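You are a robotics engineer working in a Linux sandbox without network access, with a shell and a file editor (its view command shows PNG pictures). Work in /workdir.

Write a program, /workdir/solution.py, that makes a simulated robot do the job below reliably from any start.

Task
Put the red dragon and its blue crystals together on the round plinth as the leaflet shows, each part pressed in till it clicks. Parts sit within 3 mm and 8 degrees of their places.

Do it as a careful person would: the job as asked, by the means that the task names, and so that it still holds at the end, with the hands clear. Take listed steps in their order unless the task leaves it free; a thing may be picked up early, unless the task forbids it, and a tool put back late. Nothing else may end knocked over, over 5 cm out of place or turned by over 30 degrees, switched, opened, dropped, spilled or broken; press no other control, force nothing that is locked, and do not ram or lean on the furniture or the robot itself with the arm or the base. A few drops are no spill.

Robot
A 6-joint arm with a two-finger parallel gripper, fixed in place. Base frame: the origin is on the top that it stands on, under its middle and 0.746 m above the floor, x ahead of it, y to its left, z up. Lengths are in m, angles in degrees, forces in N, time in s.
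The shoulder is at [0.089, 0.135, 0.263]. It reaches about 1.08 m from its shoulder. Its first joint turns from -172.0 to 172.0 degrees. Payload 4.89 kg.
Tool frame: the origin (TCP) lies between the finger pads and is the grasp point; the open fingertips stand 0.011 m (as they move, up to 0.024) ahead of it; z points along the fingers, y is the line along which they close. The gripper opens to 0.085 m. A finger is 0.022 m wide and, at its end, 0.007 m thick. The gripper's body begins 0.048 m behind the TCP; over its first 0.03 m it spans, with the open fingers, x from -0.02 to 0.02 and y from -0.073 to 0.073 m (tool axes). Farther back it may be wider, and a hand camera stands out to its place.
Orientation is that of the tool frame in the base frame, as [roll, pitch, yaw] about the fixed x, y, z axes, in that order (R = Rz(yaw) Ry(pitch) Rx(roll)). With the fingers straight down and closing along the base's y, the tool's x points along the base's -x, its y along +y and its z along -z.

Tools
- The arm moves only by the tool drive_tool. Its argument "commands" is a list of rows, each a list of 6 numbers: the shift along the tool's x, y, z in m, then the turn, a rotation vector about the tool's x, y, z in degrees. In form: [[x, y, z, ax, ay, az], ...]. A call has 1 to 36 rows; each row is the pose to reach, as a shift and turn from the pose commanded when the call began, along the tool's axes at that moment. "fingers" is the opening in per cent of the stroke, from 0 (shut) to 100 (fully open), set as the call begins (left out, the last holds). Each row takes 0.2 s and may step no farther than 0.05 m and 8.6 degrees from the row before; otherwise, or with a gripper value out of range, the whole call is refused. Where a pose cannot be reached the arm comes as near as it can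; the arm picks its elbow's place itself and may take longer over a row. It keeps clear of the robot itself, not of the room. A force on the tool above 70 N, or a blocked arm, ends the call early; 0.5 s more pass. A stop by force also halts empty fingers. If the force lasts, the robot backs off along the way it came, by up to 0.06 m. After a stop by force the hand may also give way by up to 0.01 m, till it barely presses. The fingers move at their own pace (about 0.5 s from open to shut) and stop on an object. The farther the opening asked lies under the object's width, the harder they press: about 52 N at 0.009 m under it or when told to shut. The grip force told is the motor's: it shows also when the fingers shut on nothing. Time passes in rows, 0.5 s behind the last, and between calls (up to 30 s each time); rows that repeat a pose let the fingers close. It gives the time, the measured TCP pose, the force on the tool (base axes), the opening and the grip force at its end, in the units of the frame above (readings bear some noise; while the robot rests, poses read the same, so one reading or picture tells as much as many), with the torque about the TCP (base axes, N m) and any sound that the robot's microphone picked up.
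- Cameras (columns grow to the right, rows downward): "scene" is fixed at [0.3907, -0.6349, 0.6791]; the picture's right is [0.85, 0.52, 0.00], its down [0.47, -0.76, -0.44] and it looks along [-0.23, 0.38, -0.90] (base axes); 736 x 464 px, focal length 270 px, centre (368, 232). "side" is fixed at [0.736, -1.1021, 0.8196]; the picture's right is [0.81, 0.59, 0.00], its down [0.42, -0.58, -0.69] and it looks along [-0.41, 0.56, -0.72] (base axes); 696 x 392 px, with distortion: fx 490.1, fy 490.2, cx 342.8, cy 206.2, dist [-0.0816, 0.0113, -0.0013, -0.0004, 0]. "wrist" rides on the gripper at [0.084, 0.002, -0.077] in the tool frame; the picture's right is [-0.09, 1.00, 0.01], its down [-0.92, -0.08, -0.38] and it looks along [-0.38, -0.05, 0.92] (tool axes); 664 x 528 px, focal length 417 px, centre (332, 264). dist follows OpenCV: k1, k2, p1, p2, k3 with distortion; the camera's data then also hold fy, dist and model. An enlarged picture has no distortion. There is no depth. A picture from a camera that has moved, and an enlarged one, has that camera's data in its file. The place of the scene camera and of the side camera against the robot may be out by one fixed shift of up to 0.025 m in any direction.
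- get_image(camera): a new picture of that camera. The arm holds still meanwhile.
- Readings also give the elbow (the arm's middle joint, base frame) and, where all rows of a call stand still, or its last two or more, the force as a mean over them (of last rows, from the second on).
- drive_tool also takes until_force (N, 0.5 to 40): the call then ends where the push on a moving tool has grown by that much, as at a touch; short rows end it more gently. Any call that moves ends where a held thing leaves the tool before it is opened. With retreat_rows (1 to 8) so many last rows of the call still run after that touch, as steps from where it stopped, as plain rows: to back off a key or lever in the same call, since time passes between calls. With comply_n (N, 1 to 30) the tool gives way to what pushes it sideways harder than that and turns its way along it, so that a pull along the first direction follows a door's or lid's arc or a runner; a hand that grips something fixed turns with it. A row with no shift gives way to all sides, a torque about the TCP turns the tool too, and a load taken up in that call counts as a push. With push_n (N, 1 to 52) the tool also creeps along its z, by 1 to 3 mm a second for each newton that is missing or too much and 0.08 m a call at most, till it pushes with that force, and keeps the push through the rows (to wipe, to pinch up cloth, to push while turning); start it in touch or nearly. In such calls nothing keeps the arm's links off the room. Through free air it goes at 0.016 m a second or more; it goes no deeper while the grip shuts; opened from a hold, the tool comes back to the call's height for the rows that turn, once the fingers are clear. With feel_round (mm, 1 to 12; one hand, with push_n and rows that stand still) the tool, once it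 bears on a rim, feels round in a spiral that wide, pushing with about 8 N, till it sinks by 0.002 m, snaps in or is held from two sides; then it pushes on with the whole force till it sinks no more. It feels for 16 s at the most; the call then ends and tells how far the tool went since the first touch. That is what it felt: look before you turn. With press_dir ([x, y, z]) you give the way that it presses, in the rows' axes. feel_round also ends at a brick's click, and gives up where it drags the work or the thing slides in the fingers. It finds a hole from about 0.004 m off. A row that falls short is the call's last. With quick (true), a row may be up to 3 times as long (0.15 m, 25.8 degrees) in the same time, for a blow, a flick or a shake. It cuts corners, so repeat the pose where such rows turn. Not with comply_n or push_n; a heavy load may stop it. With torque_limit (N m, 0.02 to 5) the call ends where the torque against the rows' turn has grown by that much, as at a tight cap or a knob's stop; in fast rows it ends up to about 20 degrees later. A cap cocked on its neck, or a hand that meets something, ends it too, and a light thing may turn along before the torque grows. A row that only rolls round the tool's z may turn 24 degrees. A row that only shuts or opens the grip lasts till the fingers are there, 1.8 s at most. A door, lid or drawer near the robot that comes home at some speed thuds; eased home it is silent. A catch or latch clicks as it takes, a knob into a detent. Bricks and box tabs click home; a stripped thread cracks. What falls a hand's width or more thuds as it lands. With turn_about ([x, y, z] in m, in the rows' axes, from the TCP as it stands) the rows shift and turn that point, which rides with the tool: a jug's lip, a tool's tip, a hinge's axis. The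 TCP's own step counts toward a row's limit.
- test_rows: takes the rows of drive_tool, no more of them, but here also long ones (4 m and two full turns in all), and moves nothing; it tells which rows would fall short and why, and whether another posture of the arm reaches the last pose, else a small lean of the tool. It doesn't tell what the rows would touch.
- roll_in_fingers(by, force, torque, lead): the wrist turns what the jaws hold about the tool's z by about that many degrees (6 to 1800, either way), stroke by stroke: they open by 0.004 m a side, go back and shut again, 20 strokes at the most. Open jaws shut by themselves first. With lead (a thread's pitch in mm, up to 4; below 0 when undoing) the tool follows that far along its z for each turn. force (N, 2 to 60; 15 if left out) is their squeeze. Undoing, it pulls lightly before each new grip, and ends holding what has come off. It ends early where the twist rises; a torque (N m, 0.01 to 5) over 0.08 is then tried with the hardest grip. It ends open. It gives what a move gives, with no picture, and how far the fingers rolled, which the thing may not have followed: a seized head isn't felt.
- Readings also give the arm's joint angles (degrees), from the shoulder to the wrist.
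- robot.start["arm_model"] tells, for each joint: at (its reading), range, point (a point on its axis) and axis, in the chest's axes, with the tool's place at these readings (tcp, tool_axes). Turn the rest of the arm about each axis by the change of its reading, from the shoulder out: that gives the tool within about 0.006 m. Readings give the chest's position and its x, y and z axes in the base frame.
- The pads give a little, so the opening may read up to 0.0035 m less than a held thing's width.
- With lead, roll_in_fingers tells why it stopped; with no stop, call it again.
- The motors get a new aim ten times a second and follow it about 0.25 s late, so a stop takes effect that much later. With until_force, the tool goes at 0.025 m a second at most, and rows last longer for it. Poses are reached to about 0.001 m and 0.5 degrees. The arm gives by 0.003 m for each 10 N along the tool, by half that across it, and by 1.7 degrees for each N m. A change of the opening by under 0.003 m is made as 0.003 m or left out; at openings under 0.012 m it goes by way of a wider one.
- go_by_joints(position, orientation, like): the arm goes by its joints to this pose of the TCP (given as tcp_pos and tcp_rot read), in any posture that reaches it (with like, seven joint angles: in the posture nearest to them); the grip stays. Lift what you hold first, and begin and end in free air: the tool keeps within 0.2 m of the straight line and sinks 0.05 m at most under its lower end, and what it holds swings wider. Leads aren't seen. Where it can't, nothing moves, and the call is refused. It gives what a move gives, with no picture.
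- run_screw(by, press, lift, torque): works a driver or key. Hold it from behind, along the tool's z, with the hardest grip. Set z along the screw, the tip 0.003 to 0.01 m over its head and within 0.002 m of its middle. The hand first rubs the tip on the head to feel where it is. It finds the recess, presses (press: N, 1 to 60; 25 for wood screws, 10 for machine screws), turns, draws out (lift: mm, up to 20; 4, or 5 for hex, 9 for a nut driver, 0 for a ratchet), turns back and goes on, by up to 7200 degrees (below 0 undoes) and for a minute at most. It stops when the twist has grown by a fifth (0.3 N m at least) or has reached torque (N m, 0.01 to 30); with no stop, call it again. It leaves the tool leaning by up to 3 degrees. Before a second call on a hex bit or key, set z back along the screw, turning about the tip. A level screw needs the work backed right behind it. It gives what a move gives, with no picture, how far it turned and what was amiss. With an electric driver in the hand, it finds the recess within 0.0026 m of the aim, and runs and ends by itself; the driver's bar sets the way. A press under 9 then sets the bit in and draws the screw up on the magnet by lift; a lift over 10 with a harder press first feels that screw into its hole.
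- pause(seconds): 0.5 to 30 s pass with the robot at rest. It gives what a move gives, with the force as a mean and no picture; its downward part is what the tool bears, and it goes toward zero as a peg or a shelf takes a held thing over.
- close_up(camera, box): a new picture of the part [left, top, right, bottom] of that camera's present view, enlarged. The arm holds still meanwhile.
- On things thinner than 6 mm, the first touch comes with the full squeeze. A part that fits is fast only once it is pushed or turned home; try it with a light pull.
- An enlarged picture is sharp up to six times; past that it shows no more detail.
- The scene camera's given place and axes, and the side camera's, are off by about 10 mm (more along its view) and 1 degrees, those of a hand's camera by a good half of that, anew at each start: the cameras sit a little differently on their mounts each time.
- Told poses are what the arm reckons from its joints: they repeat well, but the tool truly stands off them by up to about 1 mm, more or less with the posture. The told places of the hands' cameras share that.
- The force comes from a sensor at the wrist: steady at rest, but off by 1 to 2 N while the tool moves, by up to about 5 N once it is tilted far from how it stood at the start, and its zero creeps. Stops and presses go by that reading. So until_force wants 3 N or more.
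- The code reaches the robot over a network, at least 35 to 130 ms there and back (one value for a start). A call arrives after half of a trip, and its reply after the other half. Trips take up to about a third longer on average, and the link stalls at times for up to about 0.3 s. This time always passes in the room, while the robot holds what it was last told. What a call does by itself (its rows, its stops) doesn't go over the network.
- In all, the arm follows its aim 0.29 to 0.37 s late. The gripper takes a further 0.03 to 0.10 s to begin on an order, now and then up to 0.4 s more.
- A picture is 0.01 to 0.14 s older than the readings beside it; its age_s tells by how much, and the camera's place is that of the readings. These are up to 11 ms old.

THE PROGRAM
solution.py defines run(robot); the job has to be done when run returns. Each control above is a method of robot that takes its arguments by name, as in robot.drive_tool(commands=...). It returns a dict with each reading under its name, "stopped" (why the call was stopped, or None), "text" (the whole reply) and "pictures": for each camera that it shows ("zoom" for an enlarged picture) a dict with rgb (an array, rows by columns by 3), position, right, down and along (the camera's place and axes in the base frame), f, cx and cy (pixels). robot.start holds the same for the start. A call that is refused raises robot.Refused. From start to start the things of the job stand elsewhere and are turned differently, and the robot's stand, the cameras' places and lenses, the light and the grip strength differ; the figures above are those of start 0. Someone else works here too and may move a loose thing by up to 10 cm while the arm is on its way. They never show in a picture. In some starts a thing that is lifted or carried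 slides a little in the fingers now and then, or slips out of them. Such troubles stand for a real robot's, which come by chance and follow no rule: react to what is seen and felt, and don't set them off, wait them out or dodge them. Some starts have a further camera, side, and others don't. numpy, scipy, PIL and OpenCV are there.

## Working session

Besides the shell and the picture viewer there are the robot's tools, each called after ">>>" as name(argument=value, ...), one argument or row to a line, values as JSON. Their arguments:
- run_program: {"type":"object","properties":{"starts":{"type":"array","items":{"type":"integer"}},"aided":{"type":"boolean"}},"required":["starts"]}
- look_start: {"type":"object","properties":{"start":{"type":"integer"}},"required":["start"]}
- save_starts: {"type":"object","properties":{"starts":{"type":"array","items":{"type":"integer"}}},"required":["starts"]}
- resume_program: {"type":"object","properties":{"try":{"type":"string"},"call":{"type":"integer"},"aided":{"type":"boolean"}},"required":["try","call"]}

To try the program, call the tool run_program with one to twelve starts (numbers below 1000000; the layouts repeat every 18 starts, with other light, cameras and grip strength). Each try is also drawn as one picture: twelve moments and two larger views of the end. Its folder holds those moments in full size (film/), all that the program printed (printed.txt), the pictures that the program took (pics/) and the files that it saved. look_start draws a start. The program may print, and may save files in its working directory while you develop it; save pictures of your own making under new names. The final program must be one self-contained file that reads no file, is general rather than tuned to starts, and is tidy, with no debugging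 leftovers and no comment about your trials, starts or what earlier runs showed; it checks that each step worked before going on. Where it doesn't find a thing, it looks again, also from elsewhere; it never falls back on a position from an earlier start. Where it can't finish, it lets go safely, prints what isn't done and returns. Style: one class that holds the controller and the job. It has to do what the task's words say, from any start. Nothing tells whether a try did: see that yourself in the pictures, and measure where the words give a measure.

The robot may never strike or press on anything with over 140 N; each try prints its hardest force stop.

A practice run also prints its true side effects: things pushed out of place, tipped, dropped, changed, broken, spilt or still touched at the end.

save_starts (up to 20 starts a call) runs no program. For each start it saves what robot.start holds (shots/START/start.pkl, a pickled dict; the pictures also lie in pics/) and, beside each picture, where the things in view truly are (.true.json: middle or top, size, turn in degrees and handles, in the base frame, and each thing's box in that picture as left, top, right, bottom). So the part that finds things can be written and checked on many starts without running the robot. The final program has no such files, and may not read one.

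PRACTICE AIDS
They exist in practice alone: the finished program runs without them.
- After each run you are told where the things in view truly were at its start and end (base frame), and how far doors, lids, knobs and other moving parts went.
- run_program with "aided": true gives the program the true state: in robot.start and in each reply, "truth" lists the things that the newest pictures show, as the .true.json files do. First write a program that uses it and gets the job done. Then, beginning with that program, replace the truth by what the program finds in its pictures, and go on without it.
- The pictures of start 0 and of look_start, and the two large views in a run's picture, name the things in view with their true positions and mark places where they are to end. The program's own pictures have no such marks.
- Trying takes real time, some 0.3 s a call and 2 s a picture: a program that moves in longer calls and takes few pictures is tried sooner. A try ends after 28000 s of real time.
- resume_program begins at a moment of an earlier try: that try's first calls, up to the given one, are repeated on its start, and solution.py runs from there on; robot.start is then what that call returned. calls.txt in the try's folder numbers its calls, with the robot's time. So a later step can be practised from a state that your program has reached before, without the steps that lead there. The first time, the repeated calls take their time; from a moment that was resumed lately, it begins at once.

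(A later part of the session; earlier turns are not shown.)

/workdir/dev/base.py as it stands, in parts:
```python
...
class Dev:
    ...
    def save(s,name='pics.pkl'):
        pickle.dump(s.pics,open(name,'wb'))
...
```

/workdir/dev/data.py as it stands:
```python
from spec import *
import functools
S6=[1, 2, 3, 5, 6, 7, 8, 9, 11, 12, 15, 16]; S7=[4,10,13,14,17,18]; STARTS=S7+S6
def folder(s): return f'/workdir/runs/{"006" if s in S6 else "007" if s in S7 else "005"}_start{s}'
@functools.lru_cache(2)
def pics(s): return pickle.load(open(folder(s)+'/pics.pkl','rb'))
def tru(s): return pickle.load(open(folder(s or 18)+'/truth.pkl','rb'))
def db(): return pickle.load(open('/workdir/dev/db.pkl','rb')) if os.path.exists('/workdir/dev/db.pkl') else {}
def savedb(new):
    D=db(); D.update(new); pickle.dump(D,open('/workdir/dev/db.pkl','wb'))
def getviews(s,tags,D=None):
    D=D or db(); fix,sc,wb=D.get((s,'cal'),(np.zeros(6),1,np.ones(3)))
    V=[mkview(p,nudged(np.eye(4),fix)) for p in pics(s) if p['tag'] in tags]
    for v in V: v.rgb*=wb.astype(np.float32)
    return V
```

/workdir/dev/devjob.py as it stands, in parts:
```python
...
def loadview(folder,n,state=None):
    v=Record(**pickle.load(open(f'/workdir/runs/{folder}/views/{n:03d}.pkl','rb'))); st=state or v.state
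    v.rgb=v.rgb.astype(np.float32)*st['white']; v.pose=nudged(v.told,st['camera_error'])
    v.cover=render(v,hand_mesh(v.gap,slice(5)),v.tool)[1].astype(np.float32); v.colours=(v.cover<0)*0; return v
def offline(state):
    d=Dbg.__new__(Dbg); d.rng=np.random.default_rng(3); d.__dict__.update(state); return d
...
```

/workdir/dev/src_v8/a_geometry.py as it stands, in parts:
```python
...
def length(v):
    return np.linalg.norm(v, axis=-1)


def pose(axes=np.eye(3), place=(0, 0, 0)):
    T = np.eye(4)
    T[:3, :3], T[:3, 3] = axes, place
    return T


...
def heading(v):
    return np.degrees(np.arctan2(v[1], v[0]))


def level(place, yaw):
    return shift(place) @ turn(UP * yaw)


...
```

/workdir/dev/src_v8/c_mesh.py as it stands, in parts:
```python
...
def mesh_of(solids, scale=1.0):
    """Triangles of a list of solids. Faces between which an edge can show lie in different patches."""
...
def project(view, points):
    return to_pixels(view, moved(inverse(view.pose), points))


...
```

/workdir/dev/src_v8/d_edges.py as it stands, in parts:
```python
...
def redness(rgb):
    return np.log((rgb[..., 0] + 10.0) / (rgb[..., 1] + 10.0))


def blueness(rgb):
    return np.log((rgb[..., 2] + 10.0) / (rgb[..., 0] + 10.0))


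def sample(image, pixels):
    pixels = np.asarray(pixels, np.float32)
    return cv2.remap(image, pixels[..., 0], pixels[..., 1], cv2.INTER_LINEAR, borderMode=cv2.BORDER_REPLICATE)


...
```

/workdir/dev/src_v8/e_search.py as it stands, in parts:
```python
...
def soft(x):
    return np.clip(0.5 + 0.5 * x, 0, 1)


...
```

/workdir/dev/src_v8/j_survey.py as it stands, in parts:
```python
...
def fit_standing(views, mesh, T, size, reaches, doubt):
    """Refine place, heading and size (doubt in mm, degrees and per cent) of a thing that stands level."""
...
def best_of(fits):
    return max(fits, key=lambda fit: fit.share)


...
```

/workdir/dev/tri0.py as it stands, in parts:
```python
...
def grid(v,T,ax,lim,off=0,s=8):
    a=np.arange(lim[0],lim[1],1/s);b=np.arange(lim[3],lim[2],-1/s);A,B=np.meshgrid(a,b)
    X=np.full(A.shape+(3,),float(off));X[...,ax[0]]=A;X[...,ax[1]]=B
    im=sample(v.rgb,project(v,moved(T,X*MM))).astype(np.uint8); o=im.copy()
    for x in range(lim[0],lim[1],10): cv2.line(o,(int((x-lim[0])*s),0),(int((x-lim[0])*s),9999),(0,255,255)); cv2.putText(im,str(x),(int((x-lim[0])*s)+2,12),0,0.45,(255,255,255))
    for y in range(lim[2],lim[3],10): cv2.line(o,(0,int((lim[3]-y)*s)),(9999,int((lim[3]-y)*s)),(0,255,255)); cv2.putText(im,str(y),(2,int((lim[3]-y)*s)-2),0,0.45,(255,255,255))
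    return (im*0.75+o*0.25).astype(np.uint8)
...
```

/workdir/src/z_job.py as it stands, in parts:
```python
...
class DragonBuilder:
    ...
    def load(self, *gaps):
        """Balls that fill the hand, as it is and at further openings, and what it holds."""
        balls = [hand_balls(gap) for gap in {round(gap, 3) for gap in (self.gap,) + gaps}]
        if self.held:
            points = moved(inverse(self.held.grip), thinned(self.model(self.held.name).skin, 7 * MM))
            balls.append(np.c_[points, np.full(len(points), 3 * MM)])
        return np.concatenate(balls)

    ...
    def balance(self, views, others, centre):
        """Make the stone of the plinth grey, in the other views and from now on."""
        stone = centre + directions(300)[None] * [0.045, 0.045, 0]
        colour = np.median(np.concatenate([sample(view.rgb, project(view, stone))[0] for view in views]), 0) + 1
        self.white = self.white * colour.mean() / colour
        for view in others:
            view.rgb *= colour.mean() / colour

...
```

```bash
cd /workdir; rm -rf runs/048_start210/views runs/048_start210/pics runs/048_start208/pics runs/021_*/views runs/018_*/views runs/021_*/pics runs/018_*/pics; du -sh runs
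cat > dev/t50.py <<'E'
from devjob import *
from PIL import Image
ims=[]
for s in sys.argv[1:]:
    f=f'049_start{s}'; centre,got=pickle.load(open(f'/workdir/runs/{f}/got.pkl','rb'))
    print(s,centre,got)
    row=[loadview(f,n).rgb.astype(np.uint8) for l,n in sorted(got)]
    while len(row)<8: row.append(row[0]*0)
    ims.append(cv2.resize(np.hstack(row),None,fx=.36,fy=.36,interpolation=cv2.INTER_AREA))
Image.fromarray(np.vstack(ims)).save('/workdir/v/a.png')
E
cd dev; python3 t50.py 208 226 216 217 219 223
```

```text
1.2G	runs
208 [ 0.292 -0.566  0.015] [(0, 2), (22, 3), (22, 4), (0, 5), (0, 6), (22, 7), (22, 8), (0, 9)]
226 [ 0.288 -0.562  0.015] [(0, 2), (22, 3), (22, 4), (0, 5), (0, 6), (22, 7), (22, 8), (0, 9)]
216 [ 0.152 -0.534  0.015] [(0, 2), (22, 3), (22, 4), (0, 5), (0, 6), (22, 7), (22, 8), (0, 9)]
217 [ 0.52  -0.374  0.015] [(0, 2), (22, 3), (22, 4), (0, 5), (0, 6), (22, 7), (22, 8), (0, 9)]
219 [0.552 0.222 0.015] [(0, 2), (22, 3), (22, 4), (0, 5), (0, 6), (22, 7), (22, 8), (0, 9)]
223 [ 0.428 -0.422  0.015] [(0, 2), (22, 3), (22, 4), (0, 5), (0, 6), (22, 7), (22, 8), (0, 9)]
```

View /workdir/v/a.png

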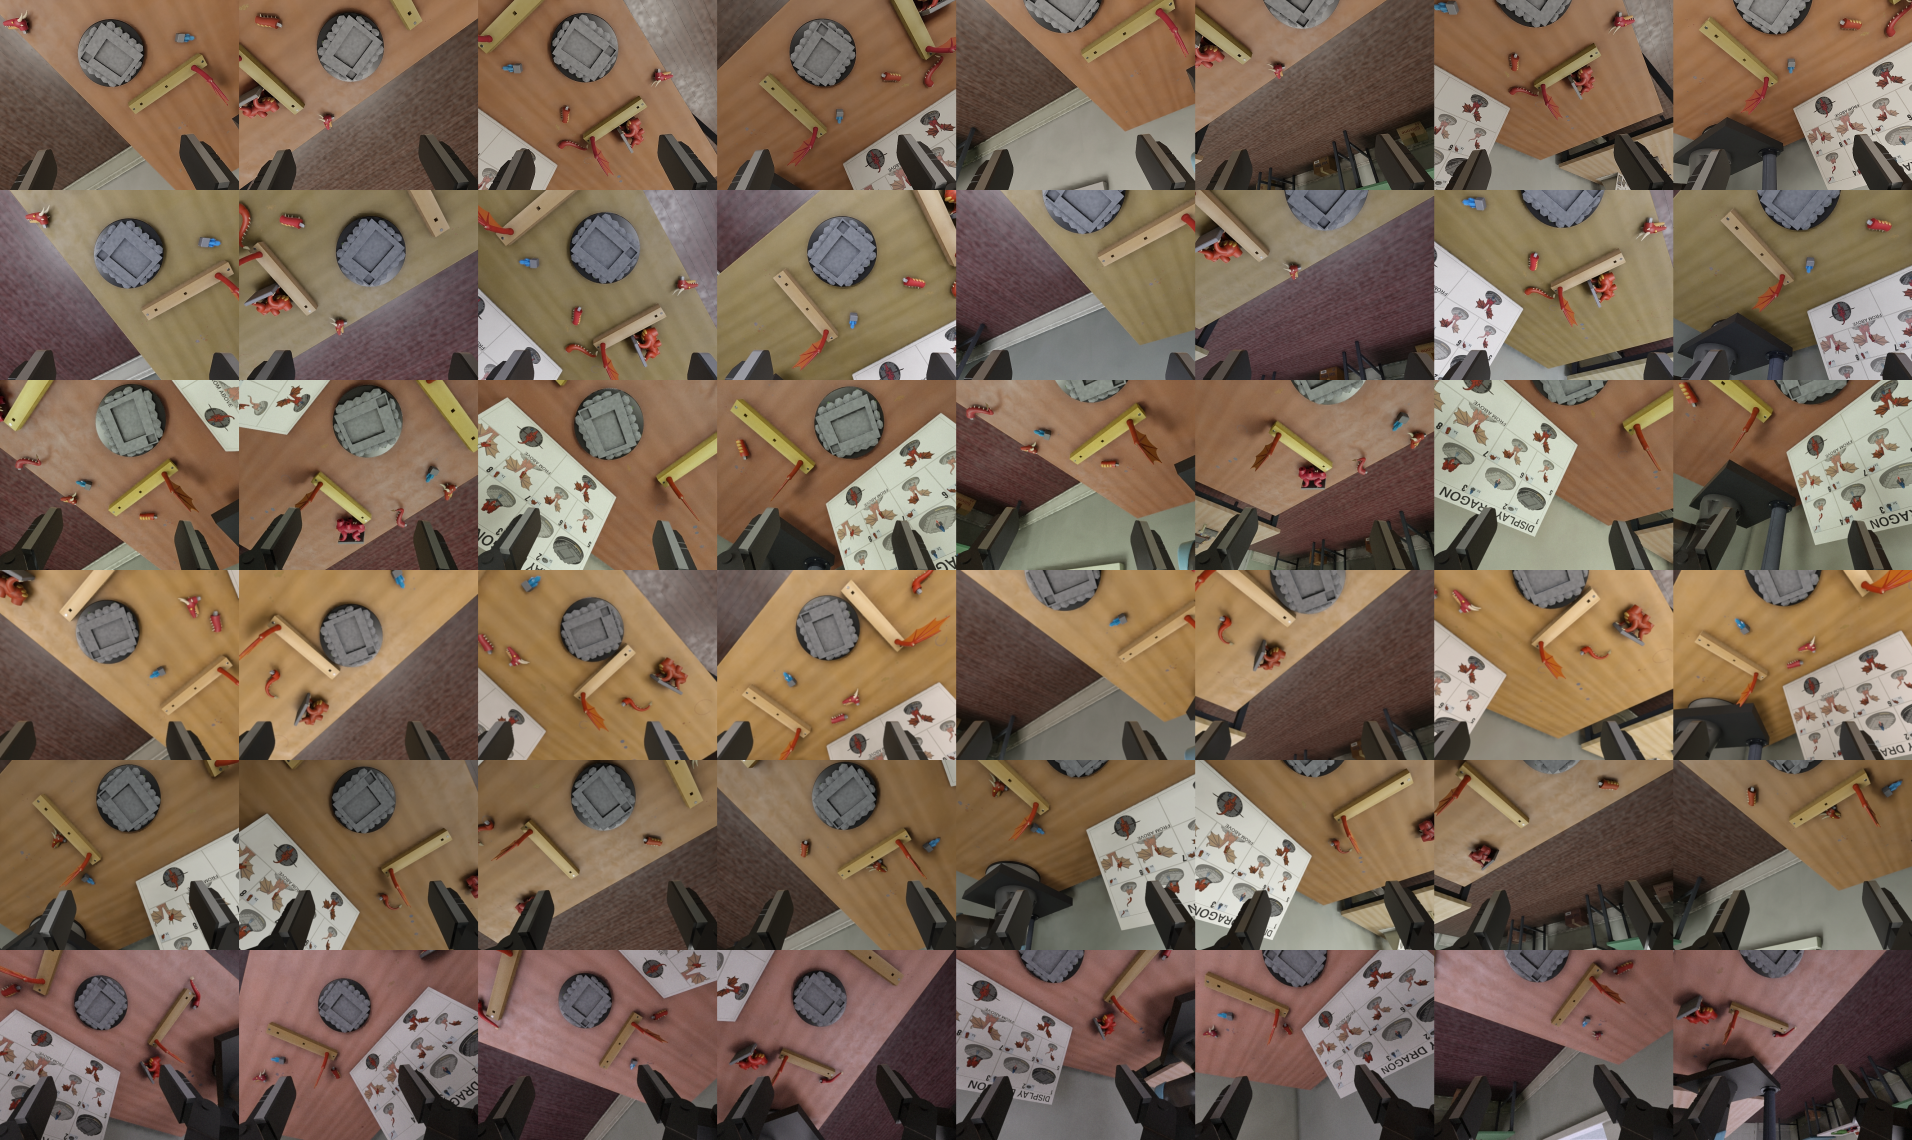

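```bash
cd /workdir; cat src/a_geometry.py src/d_edges.py; grep -n "leaflet" src/b_shapes.py src/h_room.py; cat > dev/t51.py <<'E'
from devjob import *
from PIL import Image
def load(s):
    f=f'049_start{s}'; centre,got=pickle.load(open(f'/workdir/runs/{f}/got.pkl','rb'))
    V=[loadview(f,n) for l,n in sorted(got)]; d=offline(V[0].state); d.balance(V[:4],V,centre)
    tr=[t for v in V for t in v.truth if t['name']=='leaflet']
    return V,centre,tr[0] if tr else None
if __name__=='__main__':
  ims=[]
  for s in sys.argv[1:]:
    V,centre,tr=load(s); print(s,tr)
    row=[]
    for view in V:
        rgb = cv2.blur(view.rgb, (3, 3))
        pale = soft((0.2 - np.hypot(redness(rgb), blueness(rgb) + 0.08)) / 0.05) * soft((rgb[..., 1] - 85) / 20)
        paper = cv2.morphologyEx(pale, cv2.MORPH_CLOSE, np.ones((41, 41)))
        ink = (redness(rgb)>0.45)*paper
        row.append((np.dstack([ink,paper*.5,pale*.5])*255).astype(np.uint8))
    ims.append(cv2.resize(np.hstack(row),None,fx=.36,fy=.36,interpolation=cv2.INTER_AREA))
  Image.fromarray(np.vstack(ims)).save('/workdir/v/a.png')
E
cd dev; python3 t51.py 208 226 216 217 219 223
```

```text
from contextlib import suppress
from functools import cache, lru_cache
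from itertools import islice, product, takewhile
from types import SimpleNamespace as Record

import cv2
import numpy as np
from scipy import ndimage
from scipy.interpolate import CubicSpline
from scipy.sparse.csgraph import dijkstra
from scipy.spatial import ConvexHull, cKDTree
from scipy.spatial.transform import Rotation

MM = 0.001
UP = np.array([0.0, 0.0, 1.0])


# ---------------------------------------------------------------- poses

def unit(v):
    v = np.asarray(v, float)
    return v / np.maximum(np.linalg.norm(v, axis=-1, keepdims=True), 1e-12)


def length(v):
    return np.linalg.norm(v, axis=-1)


def pose(axes=np.eye(3), place=(0, 0, 0)):
    T = np.eye(4)
    T[:3, :3], T[:3, 3] = axes, place
    return T


def shift(v):
    return pose(place=v)


def turn(degrees, about=(0, 0, 0)):
    """The turn by a rotation vector about a point."""
    R = cv2.Rodrigues(np.radians(np.asarray(degrees, float)))[0]
    return pose(R, about - R @ about)


def turn_of(T):
    return Rotation.from_matrix(T[:3, :3]).as_rotvec(degrees=True)


def inverse(T):
    return pose(T[:3, :3].T, -T[:3, :3].T @ T[:3, 3])


def moved(T, points):
    return np.asarray(points) @ T[:3, :3].T + T[:3, 3]


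def nudged(T, step, about=(0, 0, 0)):
    """T after a small step (mm, degrees) in its own axes."""
    return T @ shift(np.asarray(step[:3]) * MM) @ turn(step[3:6], about)


def apart(A, B):
    """Distance and angle between two poses."""
    return length(A[:3, 3] - B[:3, 3]), length(turn_of(inverse(A) @ B))


def angle(a, b):
    return np.degrees(np.arccos(np.clip((unit(a) * unit(b)).sum(-1), -1, 1)))


def heading(v):
    return np.degrees(np.arctan2(v[1], v[0]))


def level(place, yaw):
    return shift(place) @ turn(UP * yaw)


def directions(count):
    """Evenly spread unit vectors."""
    k = np.arange(count) + 0.5
    z, around = 1 - 2 * k / count, k * np.pi * (3 - 5 ** 0.5)
    return np.c_[np.sqrt(1 - z * z) * np.cos(around), np.sqrt(1 - z * z) * np.sin(around), z]
# ---------------------------------------------------------------- fitting a mesh's edges to pictures

def redness(rgb):
    return np.log((rgb[..., 0] + 10.0) / (rgb[..., 1] + 10.0))


def blueness(rgb):
    return np.log((rgb[..., 2] + 10.0) / (rgb[..., 0] + 10.0))


def sample(image, pixels):
    pixels = np.asarray(pixels, np.float32)
    return cv2.remap(image, pixels[..., 0], pixels[..., 1], cv2.INTER_LINEAR, borderMode=cv2.BORDER_REPLICATE)


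def visible_edges(view, mesh, T, most=700):
    """Points on the edges that the mesh shows in a view, with the outward normal in the picture."""
    shown, near = render(view, mesh, T)
    patch = np.where(shown < 0, -1, mesh.patches[shown])
    inner, outer = [], []
    for step in np.eye(2, dtype=int):
        jump = abs(np.roll(near, -step, (0, 1)) - near)
        jump -= np.roll(jump, step, (0, 1)) + np.roll(jump, -step, (0, 1))
        differs = (patch != np.roll(patch, -step, (0, 1))) | (jump > 4 * MM * near * near)
        at = np.argwhere(differs[6:-6, 6:-6]) + 6
        mine = (near[tuple(at.T)] >= near[tuple((at + step).T)])[:, None]
        inner.append(np.where(mine, at, at + step))
        outer.append(np.where(mine, at + step, at))
    inner, outer = np.concatenate(inner), np.concatenate(outer)
    chosen = np.random.default_rng(0).permutation(len(inner))[:2 * most]
    inner, outer, spacing = inner[chosen], outer[chosen], max(len(inner) / (2 * most), 1)
    within, beyond, depth = patch[tuple(inner.T)], patch[tuple(outer.T)], 1 / near[tuple(inner.T)]
    window = np.argwhere(np.ones((7, 7))) - 3
    window = window[length(window) < 3.7]
    around = tuple((inner[:, None] + window).transpose(2, 0, 1))
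    farther = near[around] < (1 / depth + near[tuple(outer.T)])[:, None] / 2
    inside = (patch[around] == within[:, None]) & ~(farther & (within == beyond)[:, None])
    outside = (patch[around] == beyond[:, None]) & ~inside
    normal = (outside * 1.0 - inside) @ window
    ground = np.where(np.isin(view.colours[tuple(outer.T)], (RED, SKIN)), RED, NOTHING)
    colour = np.c_[mesh.colours[within], np.where(beyond < 0, ground, mesh.colours[beyond])]
    keep = (length(normal) > 42) & ((unit(normal) * (outer - inner)).sum(1) > 0.7) & (colour != VAGUE).all(1)
    keep &= ~(view.cover[around] * (depth[:, None] - 2 * MM) > 1).any(1)
    points = view.pose[:3, 3] + rays(view, (inner + outer)[:, ::-1] / 2) * depth[:, None]
    return Record(points=moved(np.linalg.inv(T), points)[keep], normals=unit(normal)[keep, ::-1], colours=colour[keep],
                  pixel=np.median(np.r_[depth, 0.3]) / view.f, spacing=spacing)


def match_edges(view, edges, pixels, reach):
    """Where the picture has each edge, searched along its normal, and how sure that is (0 to 1)."""
    half = int(reach) + 5
    steps = np.arange(-half, half + 1)
    line = pixels[:, None] + edges.normals[:, None] * steps[:, None]
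    along = (edges.normals[:, ::-1] * [1, -1])[:, None]
    profile = sum(sample(view.rgb, line + along * k) for k in (-1.5, 0, 1.5)) / 3
    slope = length(ndimage.gaussian_filter1d(profile, 1.0, 1, order=1))

    def fall(feature):
        return -5 * ndimage.gaussian_filter1d(feature, 2.0, 1, order=1)

    score = slope / (slope + 5)
    for colour, feature in ((RED, redness(profile) / 0.2), (BLUE, blueness(profile) / 0.3),
                            (HOLE, -np.log(profile.sum(2) + 20) / 0.1)):
        side = (edges.colours == colour) @ [1, -1]
        if colour == RED:
            side = side * ~np.isin(edges.colours, (SKIN, HOLE)).any(1)
        score *= np.where(side[:, None] == 0, 1, np.clip(fall(feature) * side[:, None], 0.03, 1))
    peak = (slope >= np.roll(slope, 1, 1)) & (slope > np.roll(slope, -1, 1)) & (abs(steps) <= reach + 1)
    best = (score * peak / (1 + (steps / reach) ** 2)).argmax(1).clip(1, 2 * half - 1)
    row = np.arange(len(best))
    a, b, c = (slope[row, best + k] for k in (-1, 0, 1))
    offset = steps[best] + np.clip(0.5 * (c - a) / np.maximum(2 * b - a - c, 1e-6), -1, 1)
    return pixels + edges.normals * offset[:, None], np.clip((score * peak)[row, best] * 2.2 - 0.3, 0, 1)


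def fit_edges(views, mesh, placed, doubt, reaches):
    """Refine the unknowns x of placed(x, k), the mesh's transform into the axes of view k.

    doubt holds each unknown's standard deviation about zero, reaches the search widths in mm.
    Returns x, and the share and the length in pixels of the edges that are where they should be."""
    x, prior = np.zeros(len(doubt)), np.diag(1.0 / np.square(doubt))
    for stage, reach in enumerate(reaches):
        if stage % 2 == 0:
            edges = [visible_edges(view, mesh, view.pose @ placed(x, k)) for k, view in enumerate(views)]
        terms = []
        for k, (view, edge) in enumerate(zip(views, edges)):
            if len(edge.points) < 20:
                continue
            pixels = np.array([to_pixels(view, moved(placed(x + d, k), edge.points))
                               for d in np.eye(len(x) + 1, len(x), -1) * 1e-3])
            width = max(2.5, reach * MM / edge.pixel)
            found, sure = match_edges(view, edge, pixels[0], width)
            terms.append((((pixels[1:] - pixels[0]) * edge.normals).sum(2).T / 1e-3,
                          ((found - pixels[0]) * edge.normals).sum(1), sure,
                          *np.outer([width, max(1.0, 0.3 * MM / edge.pixel), edge.spacing], np.ones(len(sure)))))
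        if not terms:
            return x, 0.0, 0.0
        slopes, misses, sure, width, close, spacing = map(np.concatenate, zip(*terms))
        step = np.zeros(len(x))
        for softness in (0.6, 0.4, 0.25, 0.25):
            weight = 0.1 * sure / (1 + ((misses - slopes @ step) / (softness * width)) ** 2) / close ** 2
            normal = slopes.T @ (slopes * weight[:, None]) + prior
            step = np.linalg.solve(normal, slopes.T @ (weight * misses) - prior @ x)
        x = x + step
    matched = (sure > 0.15) & (abs(misses - slopes @ step) < close)
    return x, matched.mean(), matched @ spacing


def refine(views, shape, T, reaches=(3, 2, 1.2, 0.8, 0.5), doubt=(10, 10, 10, 20, 20, 20)):
    """The pose near T at which a shape's edges fit the views best."""
    cameras = [inverse(view.pose) for view in views]
    x, share, support = fit_edges(
        views, shape.mesh,
        lambda x, k: shift(np.r_[x[6 + 2 * k:][:2], 0] * MM) @ cameras[k] @ nudged(T, x, shape.middle),
        np.r_[doubt, np.repeat([view.doubt for view in views], 2)], reaches)
    return Record(pose=nudged(T, x, shape.middle), share=share, support=support)
src/b_shapes.py:121:SOLIDS["leaflet"] = [("block", IVORY, ONE, [[0, 0, 0, 212, 97], [0, 95, 268, 212, 2]])]
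src/b_shapes.py:127:# The leaflet's steps, with each part's place on the plinth; every part sits with the plinth's axes.
src/h_room.py:28:                  skin=surface(mesh_of(filled(SOLIDS[name]), scale), {"stand": 12, "leaflet": 5}.get(name, 2) * MM))
208 None
226 None
216 {'name': 'leaflet', 'centre': [-0.076, -0.509, 0.122], 'size': [0.405, 0.186, 0.256], 'yaw': 89.0, 'tilt': 0, 'foot_top_z': [-0.006, 0.25]}
217 None
219 {'name': 'leaflet', 'centre': [0.612, -0.118, 0.13], 'size': [0.434, 0.199, 0.274], 'yaw': 173.0, 'tilt': 0, 'foot_top_z': [-0.008, 0.267]}
223 {'name': 'leaflet', 'centre': [0.652, -0.286, 0.116], 'size': [0.395, 0.181, 0.25], 'yaw': -60.0, 'tilt': 0, 'foot_top_z': [-0.008, 0.241]}
```

View /workdir/v/a.png

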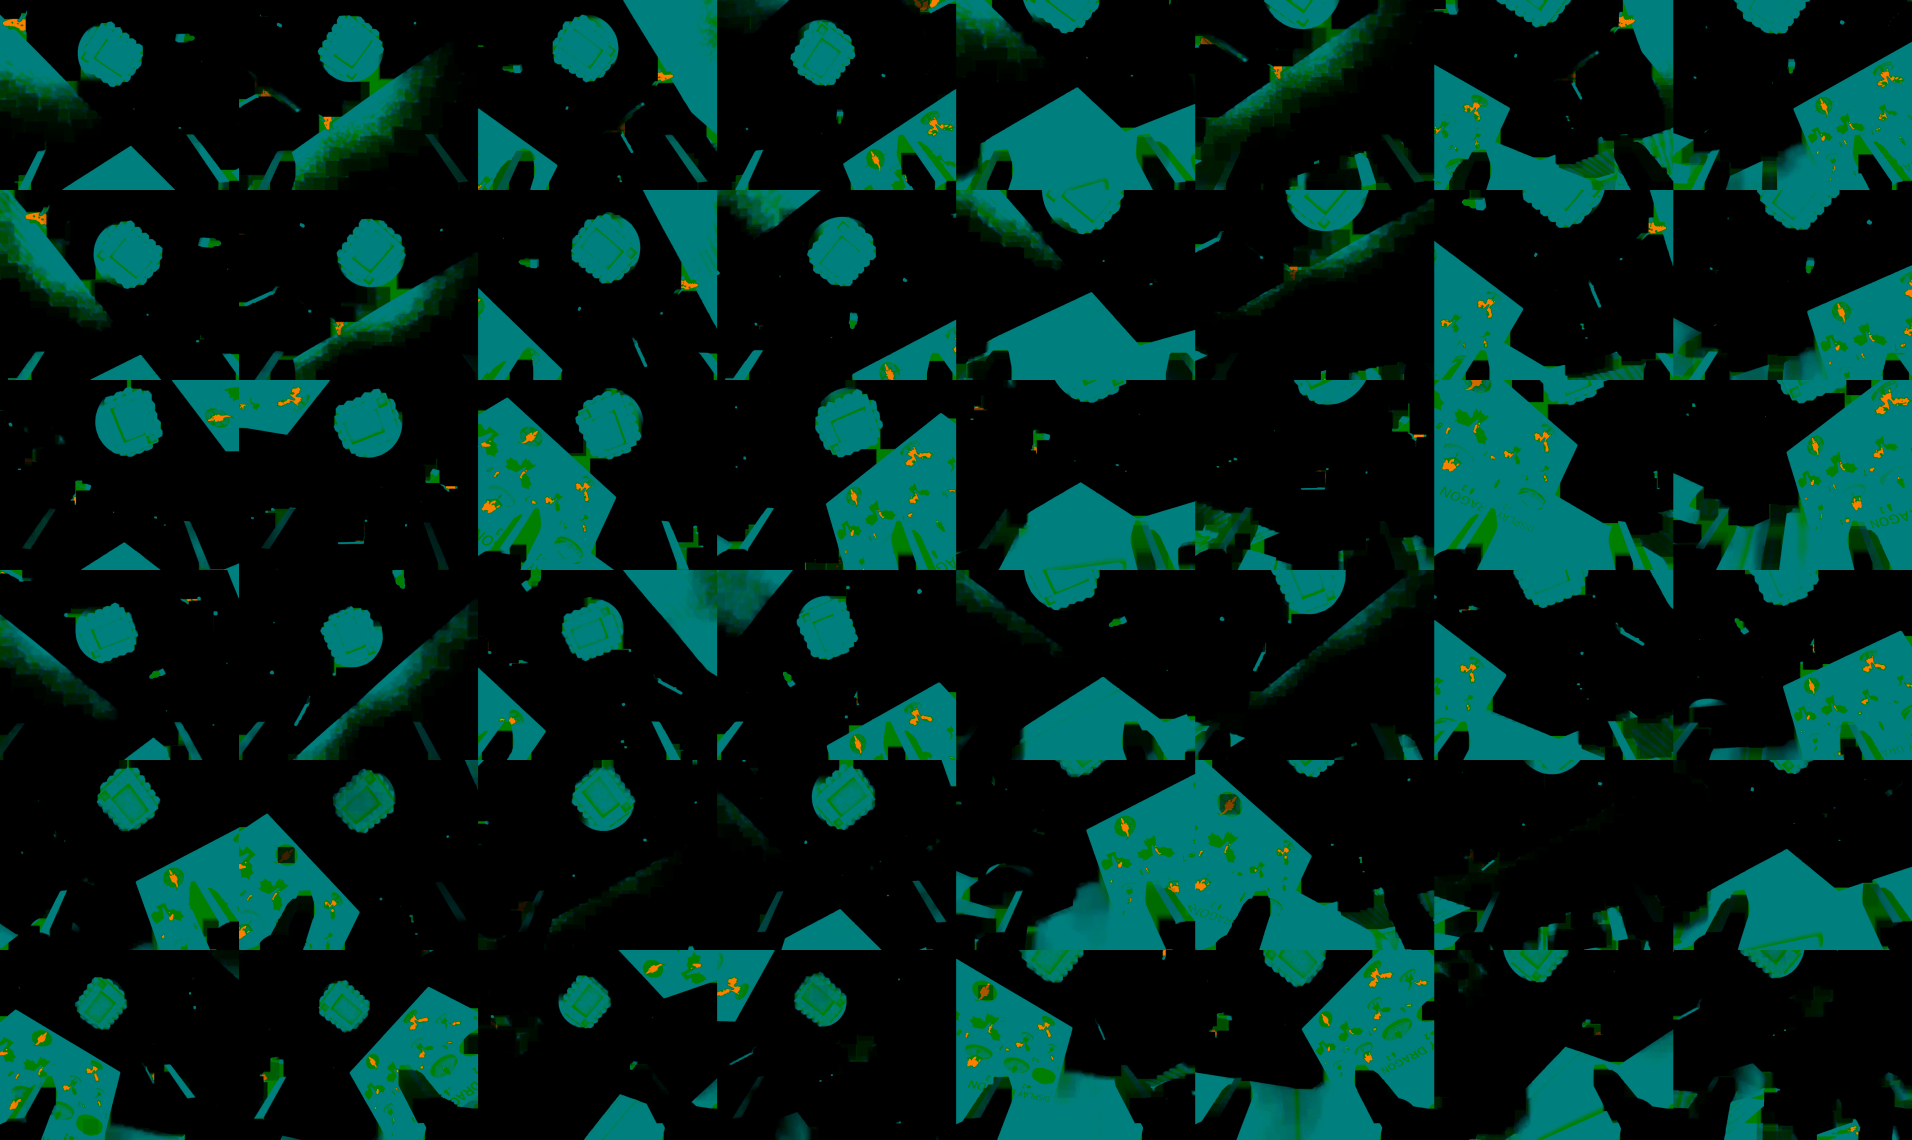

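```bash
cd /workdir; grep -n "def soft" -A3 src/*.py; cat > dev/t52.py <<'E'
from t51 import *
TR={0:(-.076,-.509,89),1:(.162,-.536,118),2:(.383,-.505,136),3:(.612,-.118,173),4:(-.209,-.563,90),5:(-.1,-.598,95),6:(.62,-.216,179),7:(.652,-.286,-60),8:(-.19,-.567,97),9:(-.115,-.592,89),10:(-.15,-.561,89),12:(-.001,-.513,108),15:(-.171,-.603,100),16:(-.142,-.49,94)}
mesh=mesh_of(SOLIDS['leaflet'])
def scorer(views,plinth):
    maps = []
    for view in views:
        rgb = cv2.blur(view.rgb, (3, 3))
        pale = soft((0.2 - np.hypot(redness(rgb), blueness(rgb) + 0.08)) / 0.05) * soft((rgb[..., 1] - 75) / 20)
        paper = cv2.morphologyEx(pale, cv2.MORPH_CLOSE, np.ones((41, 41)))
        ink = paper * (redness(rgb) > 0.25) * (cv2.blur(pale,(71,71))>0.55) * (view.cover == 0)
        printed = cv2.GaussianBlur(ink, (0, 0), 40).clip(0, 0.01) * 100
        maps.append(np.pad(np.dstack([paper * (0.8 + 1.2 * printed) - 1, 1-2*pale]) * (view.cover == 0)[...,None], [(1,1),(1,1),(0,0)]).astype(np.float32))
    across, up = (grid.ravel() for grid in np.meshgrid(np.linspace(-1.25, 1.25, 26), np.linspace(-0.25, 0.95, 13)))
    half, deep, high = mesh.points.max(0)
    points = np.c_[across * half, (2 * up - 1) * deep, np.maximum(up, 0) * high]
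    weights = np.where((abs(across) < 1) & (up > 0), 1, -0.5 * (up < 0.4))
    def score(x):
        turns = Rotation.from_rotvec(x[:, 2:] * UP).as_matrix()
        places = points @ turns.transpose(0, 2, 1) + (x * [1, 1, 0] + plinth)[:, None]
        return sum(sample(votes[...,0].copy(), project(view, places) + 1) @ weights for view, votes in zip(views, maps))
    def inner(x):
        turns = Rotation.from_rotvec(x[:, 2:] * UP).as_matrix()
        places = points @ turns.transpose(0, 2, 1) + (x * [1, 1, 0] + plinth)[:, None]
        return sum(sample(votes[...,0].copy(), project(view, places) + 1) @ (weights>0) for view, votes in zip(views, maps))
    return score,inner
def climb(score,ok):
    rng = np.random.default_rng(4)
    yaw, aside, behind = rng.uniform((-np.pi, -0.35, 0.15), (np.pi, 0.35, 0.6), (4000, 3)).T
    x = np.c_[aside * np.cos(yaw) - behind * np.sin(yaw), aside * np.sin(yaw) + behind * np.cos(yaw), yaw]
    for stride in (1, 0.7, 0.5, 0.3, 0.2, 0.1, 0):
        x=x[ok(x)]
        x = x[np.argsort(-score(x))[:20]]
        x = np.r_[x, np.repeat(x, 20, 0) + rng.normal(size=(400, 3)) * [0.04, 0.04, 0.15] * stride]
    return x[0]
def one(s):
    V,centre,tr=load(s); t=np.array(TR[s%18]); pl=centre*[1,1,0]; out=f'{s} {t}'
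    for views in (V[:4],V):
        for v in views: v.doubt=5
        sc,inner=scorer(views,pl); x=climb(sc,lambda x:x[:,0]<9); xf=climb(sc,lambda x:length(x[:,:2]+pl[:2]-t[:2])>0.3)
        fit=best_of(fit_standing(views, mesh, level(x * [1, 1, 0] + pl, np.degrees(x[2])), size,(25, 15, 10, 6, 4, 3), (20, 20, 2, 5, 5)) for size in (0.95, 1.05))
        out+=f'\n   err {((x[:2]+pl[:2]-t[:2])/MM).round()} {(np.degrees(x[2])-t[2]+180)%360-180:.0f} score {sc(x[None])[0]:.0f} in {inner(x[None])[0]:.0f} false {sc(xf[None])[0]:.0f} in {inner(xf[None])[0]:.0f} | fit {((fit.pose[:2,3]-t[:2])/MM).round()} {(heading(fit.pose[:,0])-t[2]+180)%360-180:.1f} share {fit.share:.2f} size {fit.size:.3f}'
    return out
if __name__=='__main__':
    from multiprocessing import Pool
    for o in Pool(4).imap(one,[208,226,244,262,*range(216,224)]): print(o)
E
cd dev; nproc; time python3 t52.py
```

```text
src/e_search.py:6:def soft(x):
src/e_search.py-7-    return np.clip(0.5 + 0.5 * x, 0, 1)
src/e_search.py-8-
src/e_search.py-9-
2
208 [-0.15  -0.561 89.   ]
   err [16. 15.] -1 score 135 in 62 false 60 in -19 | fit [-0. 13.] 0.1 share 0.95 size 1.039
   err [16. 19.] 0 score 390 in 250 false 173 in 124 | fit [ 2. 17.] 0.1 share 0.85 size 1.018
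226 [-0.15  -0.561 89.   ]
   err [ 9. 29.] -0 score 94 in 30 false 60 in -14 | fit [-1. 32.] 0.1 share 0.97 size 0.969
   err [10. 27.] 0 score 315 in 186 false 97 in 23 | fit [-11.   8.] -0.1 share 0.85 size 1.094
244 [-0.15  -0.561 89.   ]
   err [24. 10.] 1 score 182 in 97 false 55 in -31 | fit [9. 5.] 0.6 share 0.80 size 1.037
   err [23.  7.] 0 score 446 in 288 false 123 in 80 | fit [9. 8.] 0.4 share 0.76 size 1.039
262 [-0.15  -0.561 89.   ]
   err [22. 14.] -1 score 167 in 76 false 76 in -22 | fit [-3.  6.] -0.7 share 0.96 size 1.075
   err [21. 12.] -0 score 451 in 291 false 108 in -74 | fit [-4.  5.] -0.7 share 0.87 size 1.078
216 [-0.076 -0.509 89.   ]
   err [  5. -13.] 3 score 386 in 257 false 86 in 24 | fit [ 4. -2.] 0.9 share 0.76 size 0.947
   err [-5. -4.] 1 score 666 in 474 false 186 in 146 | fit [ 4. -2.] 0.8 share 0.65 size 0.948
217 [  0.162  -0.536 118.   ]
   err [ 8. 23.] 0 score 170 in 74 false 65 in -6 | fit [8. 7.] 0.3 share 0.82 size 0.939
   err [16.  3.] 1 score 416 in 248 false 111 in 30 | fit [-1.  1.] 0.3 share 0.81 size 0.975
218 [  0.383  -0.505 136.   ]
   err [-1.  1.] 1 score 374 in 232 false 91 in 8 | fit [-3. -3.] 0.6 share 0.88 size 0.995
   err [-1.  3.] 1 score 712 in 469 false 226 in 220 | fit [-9. 11.] 0.6 share 0.81 size 0.930
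219 [  0.612  -0.118 173.   ]
   err [-0. 23.] 3 score 235 in 130 false 59 in -13 | fit [3. 7.] 1.2 share 0.84 size 1.011
   err [ 4. 20.] 3 score 502 in 330 false 132 in 90 | fit [ 4. 19.] 1.3 share 0.74 size 0.925
220 [-0.209 -0.563 90.   ]
   err [10.  5.] -1 score 405 in 260 false 109 in 74 | fit [2. 1.] -0.1 share 0.81 size 1.015
   err [9. 3.] -0 score 710 in 497 false 305 in 256 | fit [3. 1.] -0.1 share 0.72 size 0.979
221 [-0.1   -0.598 95.   ]
   err [18.  8.] 0 score 430 in 290 false 126 in 56 | fit [5. 4.] 0.7 share 0.84 size 1.033
   err [17.  7.] 0 score 795 in 566 false 315 in 248 | fit [3. 2.] 0.7 share 0.75 size 1.053
222 [  0.62   -0.216 179.   ]
   err [ 3. 14.] 4 score 223 in 121 false 63 in -23 | fit [ 4. -3.] -0.2 share 0.88 size 1.010
   err [ 3. 14.] 3 score 509 in 337 false 92 in -66 | fit [ 4. -1.] -0.2 share 0.76 size 1.009
223 [  0.652  -0.286 -60.   ]
   err [ 1. -2.] -1 score 401 in 250 false 65 in 3 | fit [ 2. -3.] -0.2 share 0.77 size 0.944
   err [-3.  8.] -0 score 711 in 469 false 207 in 164 | fit [-2. -2.] -0.2 share 0.70 size 0.944
real	0m19.404s
user	0m34.792s
sys	0m2.018s
```

```bash
cd /workdir; sed -n 100,130p src/b_shapes.py; cd dev; for h in 0.4 0.6; do sed "s/^mesh=.*/H=$h; mesh=mesh_of([('block',IVORY,ONE,[[0,0,0,212,97],[0,95*H,268*H,212,97-95*H]]),('block',VAGUE,ONE,[[0,95*H,268*H,212,97-95*H],[0,95,268,212,2]])])/" t52.py > t53.py; python3 t53.py | sed 's/.*|//' | paste - - -; done; grep -h -i "leaflet" ../runs/049_start2*/printed.txt | head -12
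```

```text
        ("tube", RED, ONE, [[0, -8, 15.5, 9.9, 10.5], [0, -25, 15.9, 7.6, 7.6], [0, -44, 13.7, 5.4, 5.2]]),
        ("ball", RED, ONE, [[0, -42.9, 14.7, 5.8, 4, 4.6]]),
        ("tube", YELLOW, ONE, [[0, -7, 9.3, 6.7, 6.9], [0, -22, 6.3, 5, 5], [0, -38.9, 3.8, 2.9, 2.9]]),
        ("tube", IVORY, BOTH, [[6.3, 1, 22, 3.7], [9.5, 11.5, 28.2, 2.6], [10.5, 20, 39.9, 0.4]]),
        ("cone", IVORY, BOTH, [[9.4, 4.2, 12.6, 2.2], [12.8, 11.8, 13.8, 0.2]]),
        ("ball", YELLOW, BOTH, [[9.1, -14.7, 19.4, 2.5, 2.4, 2.4]]),
        ("ball", RED, BOTH, [[7.8, -13.7, 22.4, 3, 5, 1.7]]),
        ("cone", IVORY, BOTH, [[3.7, -41.9, 11.1, 1.3], [4.5, -41.9, 6.6, 0.2]]),
        ("cone", IVORY, BOTH, [[3.7, -37.7, 11.7, 1.4], [4.4, -37.7, 6.6, 0.2]]),
        ("cone", IVORY, BOTH, [[4.2, -31.4, 10.9, 1.1], [4.2, -31.5, 6.8, 0.2]]),
        ("cone", IVORY, BOTH, [[4, -25.2, 12, 1.3], [4.5, -25.2, 7.2, 0.2]]),
    ],
}
PEG_TURNS = {"tail": -3}

# A rack's origin is on the table under its wing; its other holes are free to stand a part in.
RACK_TOP, RACK_ENDS = 24.7, {"right rack": 23, "left rack": 33.3}
RACK_HOLES = {"right rack": (-179,), "left rack": (-89.5, -179)}
for rack in RACKS:
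    SOLIDS[rack] = [("block", WOOD, ONE, [[0, -89.5, z, 18, 89.5 + RACK_ENDS[rack]] for z in (0, RACK_TOP)])] + [
        ("block", HOLE, ONE, [[0, y, RACK_TOP + z, 3.9, 3.9] for z in (-0.5, 0.02)]) for y in RACK_HOLES[rack]]
SOLIDS["leaflet"] = [("block", IVORY, ONE, [[0, 0, 0, 212, 97], [0, 95, 268, 212, 2]])]
POLE = (-100, -160)
SOLIDS["stand"] = [("block", BLACK, ONE, [[6, -32, 0, 146, 183], [6, -32, 100, 146, 183]]),
                   ("disc", BLACK, ONE, [[*POLE, 100, 45], [*POLE, 130, 30], [*POLE, 300, 30]]),
                   ("disc", BLACK, ONE, [[60, 0, 100, 80], [60, 0, 340, 70]])]

# The leaflet's steps, with each part's place on the plinth; every part sits with the plinth's axes.
SEATS = {"crystal": (37.7, -51.3, 20.7), "body": (0, 8.4, 20.7), "tail": (0, 43.9, 81.6),
         "right wing": (-14.65, 6.3, 92.1), "left wing": (14.65, 6.3, 92.1), "neck": (0, -23, 96.3),
         "head": (0, -31.4, 142.5)}
208 [-0.15  -0.561 89.   ]	 fit [-1. 13.] 0.1 share 0.95 size 1.041	 fit [-5.  8.] 0.1 share 0.90 size 1.077
226 [-0.15  -0.561 89.   ]	 fit [-1. 32.] 0.1 share 0.97 size 0.969	 fit [-11.   8.] -0.1 share 0.90 size 1.092
244 [-0.15  -0.561 89.   ]	 fit [13.  6.] 0.6 share 0.86 size 1.013	 fit [12.  7.] 0.5 share 0.87 size 1.014
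262 [-0.15  -0.561 89.   ]	 fit [-3.  6.] -0.7 share 0.97 size 1.075	 fit [-4.  4.] -0.7 share 0.92 size 1.078
216 [-0.076 -0.509 89.   ]	 fit [ 4. -4.] 0.8 share 0.82 size 0.944	 fit [ 4. -4.] 0.8 share 0.82 size 0.944
217 [  0.162  -0.536 118.   ]	 fit [6. 5.] 0.3 share 0.82 size 0.966	 fit [-1.  1.] 0.3 share 0.86 size 0.974
218 [  0.383  -0.505 136.   ]	 fit [-2. -4.] 0.6 share 0.91 size 0.996	 fit [-4. -5.] 0.6 share 0.91 size 0.995
219 [  0.612  -0.118 173.   ]	 fit [4. 7.] 1.2 share 0.88 size 1.012	 fit [4. 8.] 1.3 share 0.87 size 1.010
220 [-0.209 -0.563 90.   ]	 fit [2. 1.] -0.1 share 0.81 size 1.020	 fit [3. 1.] -0.1 share 0.81 size 1.019
221 [-0.1   -0.598 95.   ]	 fit [ 4. -2.] 0.7 share 0.87 size 1.040	 fit [ 3. -1.] 0.7 share 0.87 size 1.046
222 [  0.62   -0.216 179.   ]	 fit [ 4. -3.] -0.2 share 0.89 size 1.010	 fit [ 4. -2.] -0.2 share 0.88 size 1.009
223 [  0.652  -0.286 -60.   ]	 fit [ 1. -3.] -0.2 share 0.84 size 0.938	 fit [-4. -0.] -0.2 share 0.84 size 0.927
208 [-0.15  -0.561 89.   ]	 fit [-0. 13.] 0.1 share 0.95 size 1.039	 fit [-5.  8.] 0.1 share 0.87 size 1.078
226 [-0.15  -0.561 89.   ]	 fit [-1. 32.] 0.1 share 0.97 size 0.969	 fit [-11.   8.] -0.1 share 0.86 size 1.094
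244 [-0.15  -0.561 89.   ]	 fit [9. 5.] 0.6 share 0.80 size 1.037	 fit [9. 7.] 0.5 share 0.79 size 1.038
262 [-0.15  -0.561 89.   ]	 fit [-3.  6.] -0.7 share 0.96 size 1.075	 fit [-4.  5.] -0.7 share 0.88 size 1.079
216 [-0.076 -0.509 89.   ]	 fit [ 4. -3.] 0.8 share 0.77 size 0.947	 fit [ 4. -3.] 0.8 share 0.76 size 0.947
217 [  0.162  -0.536 118.   ]	 fit [8. 7.] 0.3 share 0.82 size 0.939	 fit [-1.  0.] 0.3 share 0.83 size 0.974
218 [  0.383  -0.505 136.   ]	 fit [-3. -3.] 0.6 share 0.88 size 0.994	 fit [-4. -4.] 0.6 share 0.87 size 0.996
219 [  0.612  -0.118 173.   ]	 fit [3. 8.] 1.2 share 0.83 size 1.009	 fit [3. 8.] 1.3 share 0.82 size 1.010
220 [-0.209 -0.563 90.   ]	 fit [3. 2.] -0.1 share 0.79 size 1.018	 fit [4. 2.] -0.1 share 0.78 size 1.017
221 [-0.1   -0.598 95.   ]	 fit [ 4. -2.] 0.7 share 0.86 size 1.039	 fit [ 5. -1.] 0.7 share 0.86 size 1.039
222 [  0.62   -0.216 179.   ]	 fit [ 4. -3.] -0.2 share 0.89 size 1.010	 fit [3. 2.] -0.2 share 0.84 size 0.985
223 [  0.652  -0.286 -60.   ]	 fit [ 1. -3.] -0.2 share 0.79 size 0.943	 fit [-4. -1.] -0.2 share 0.80 size 0.931
```

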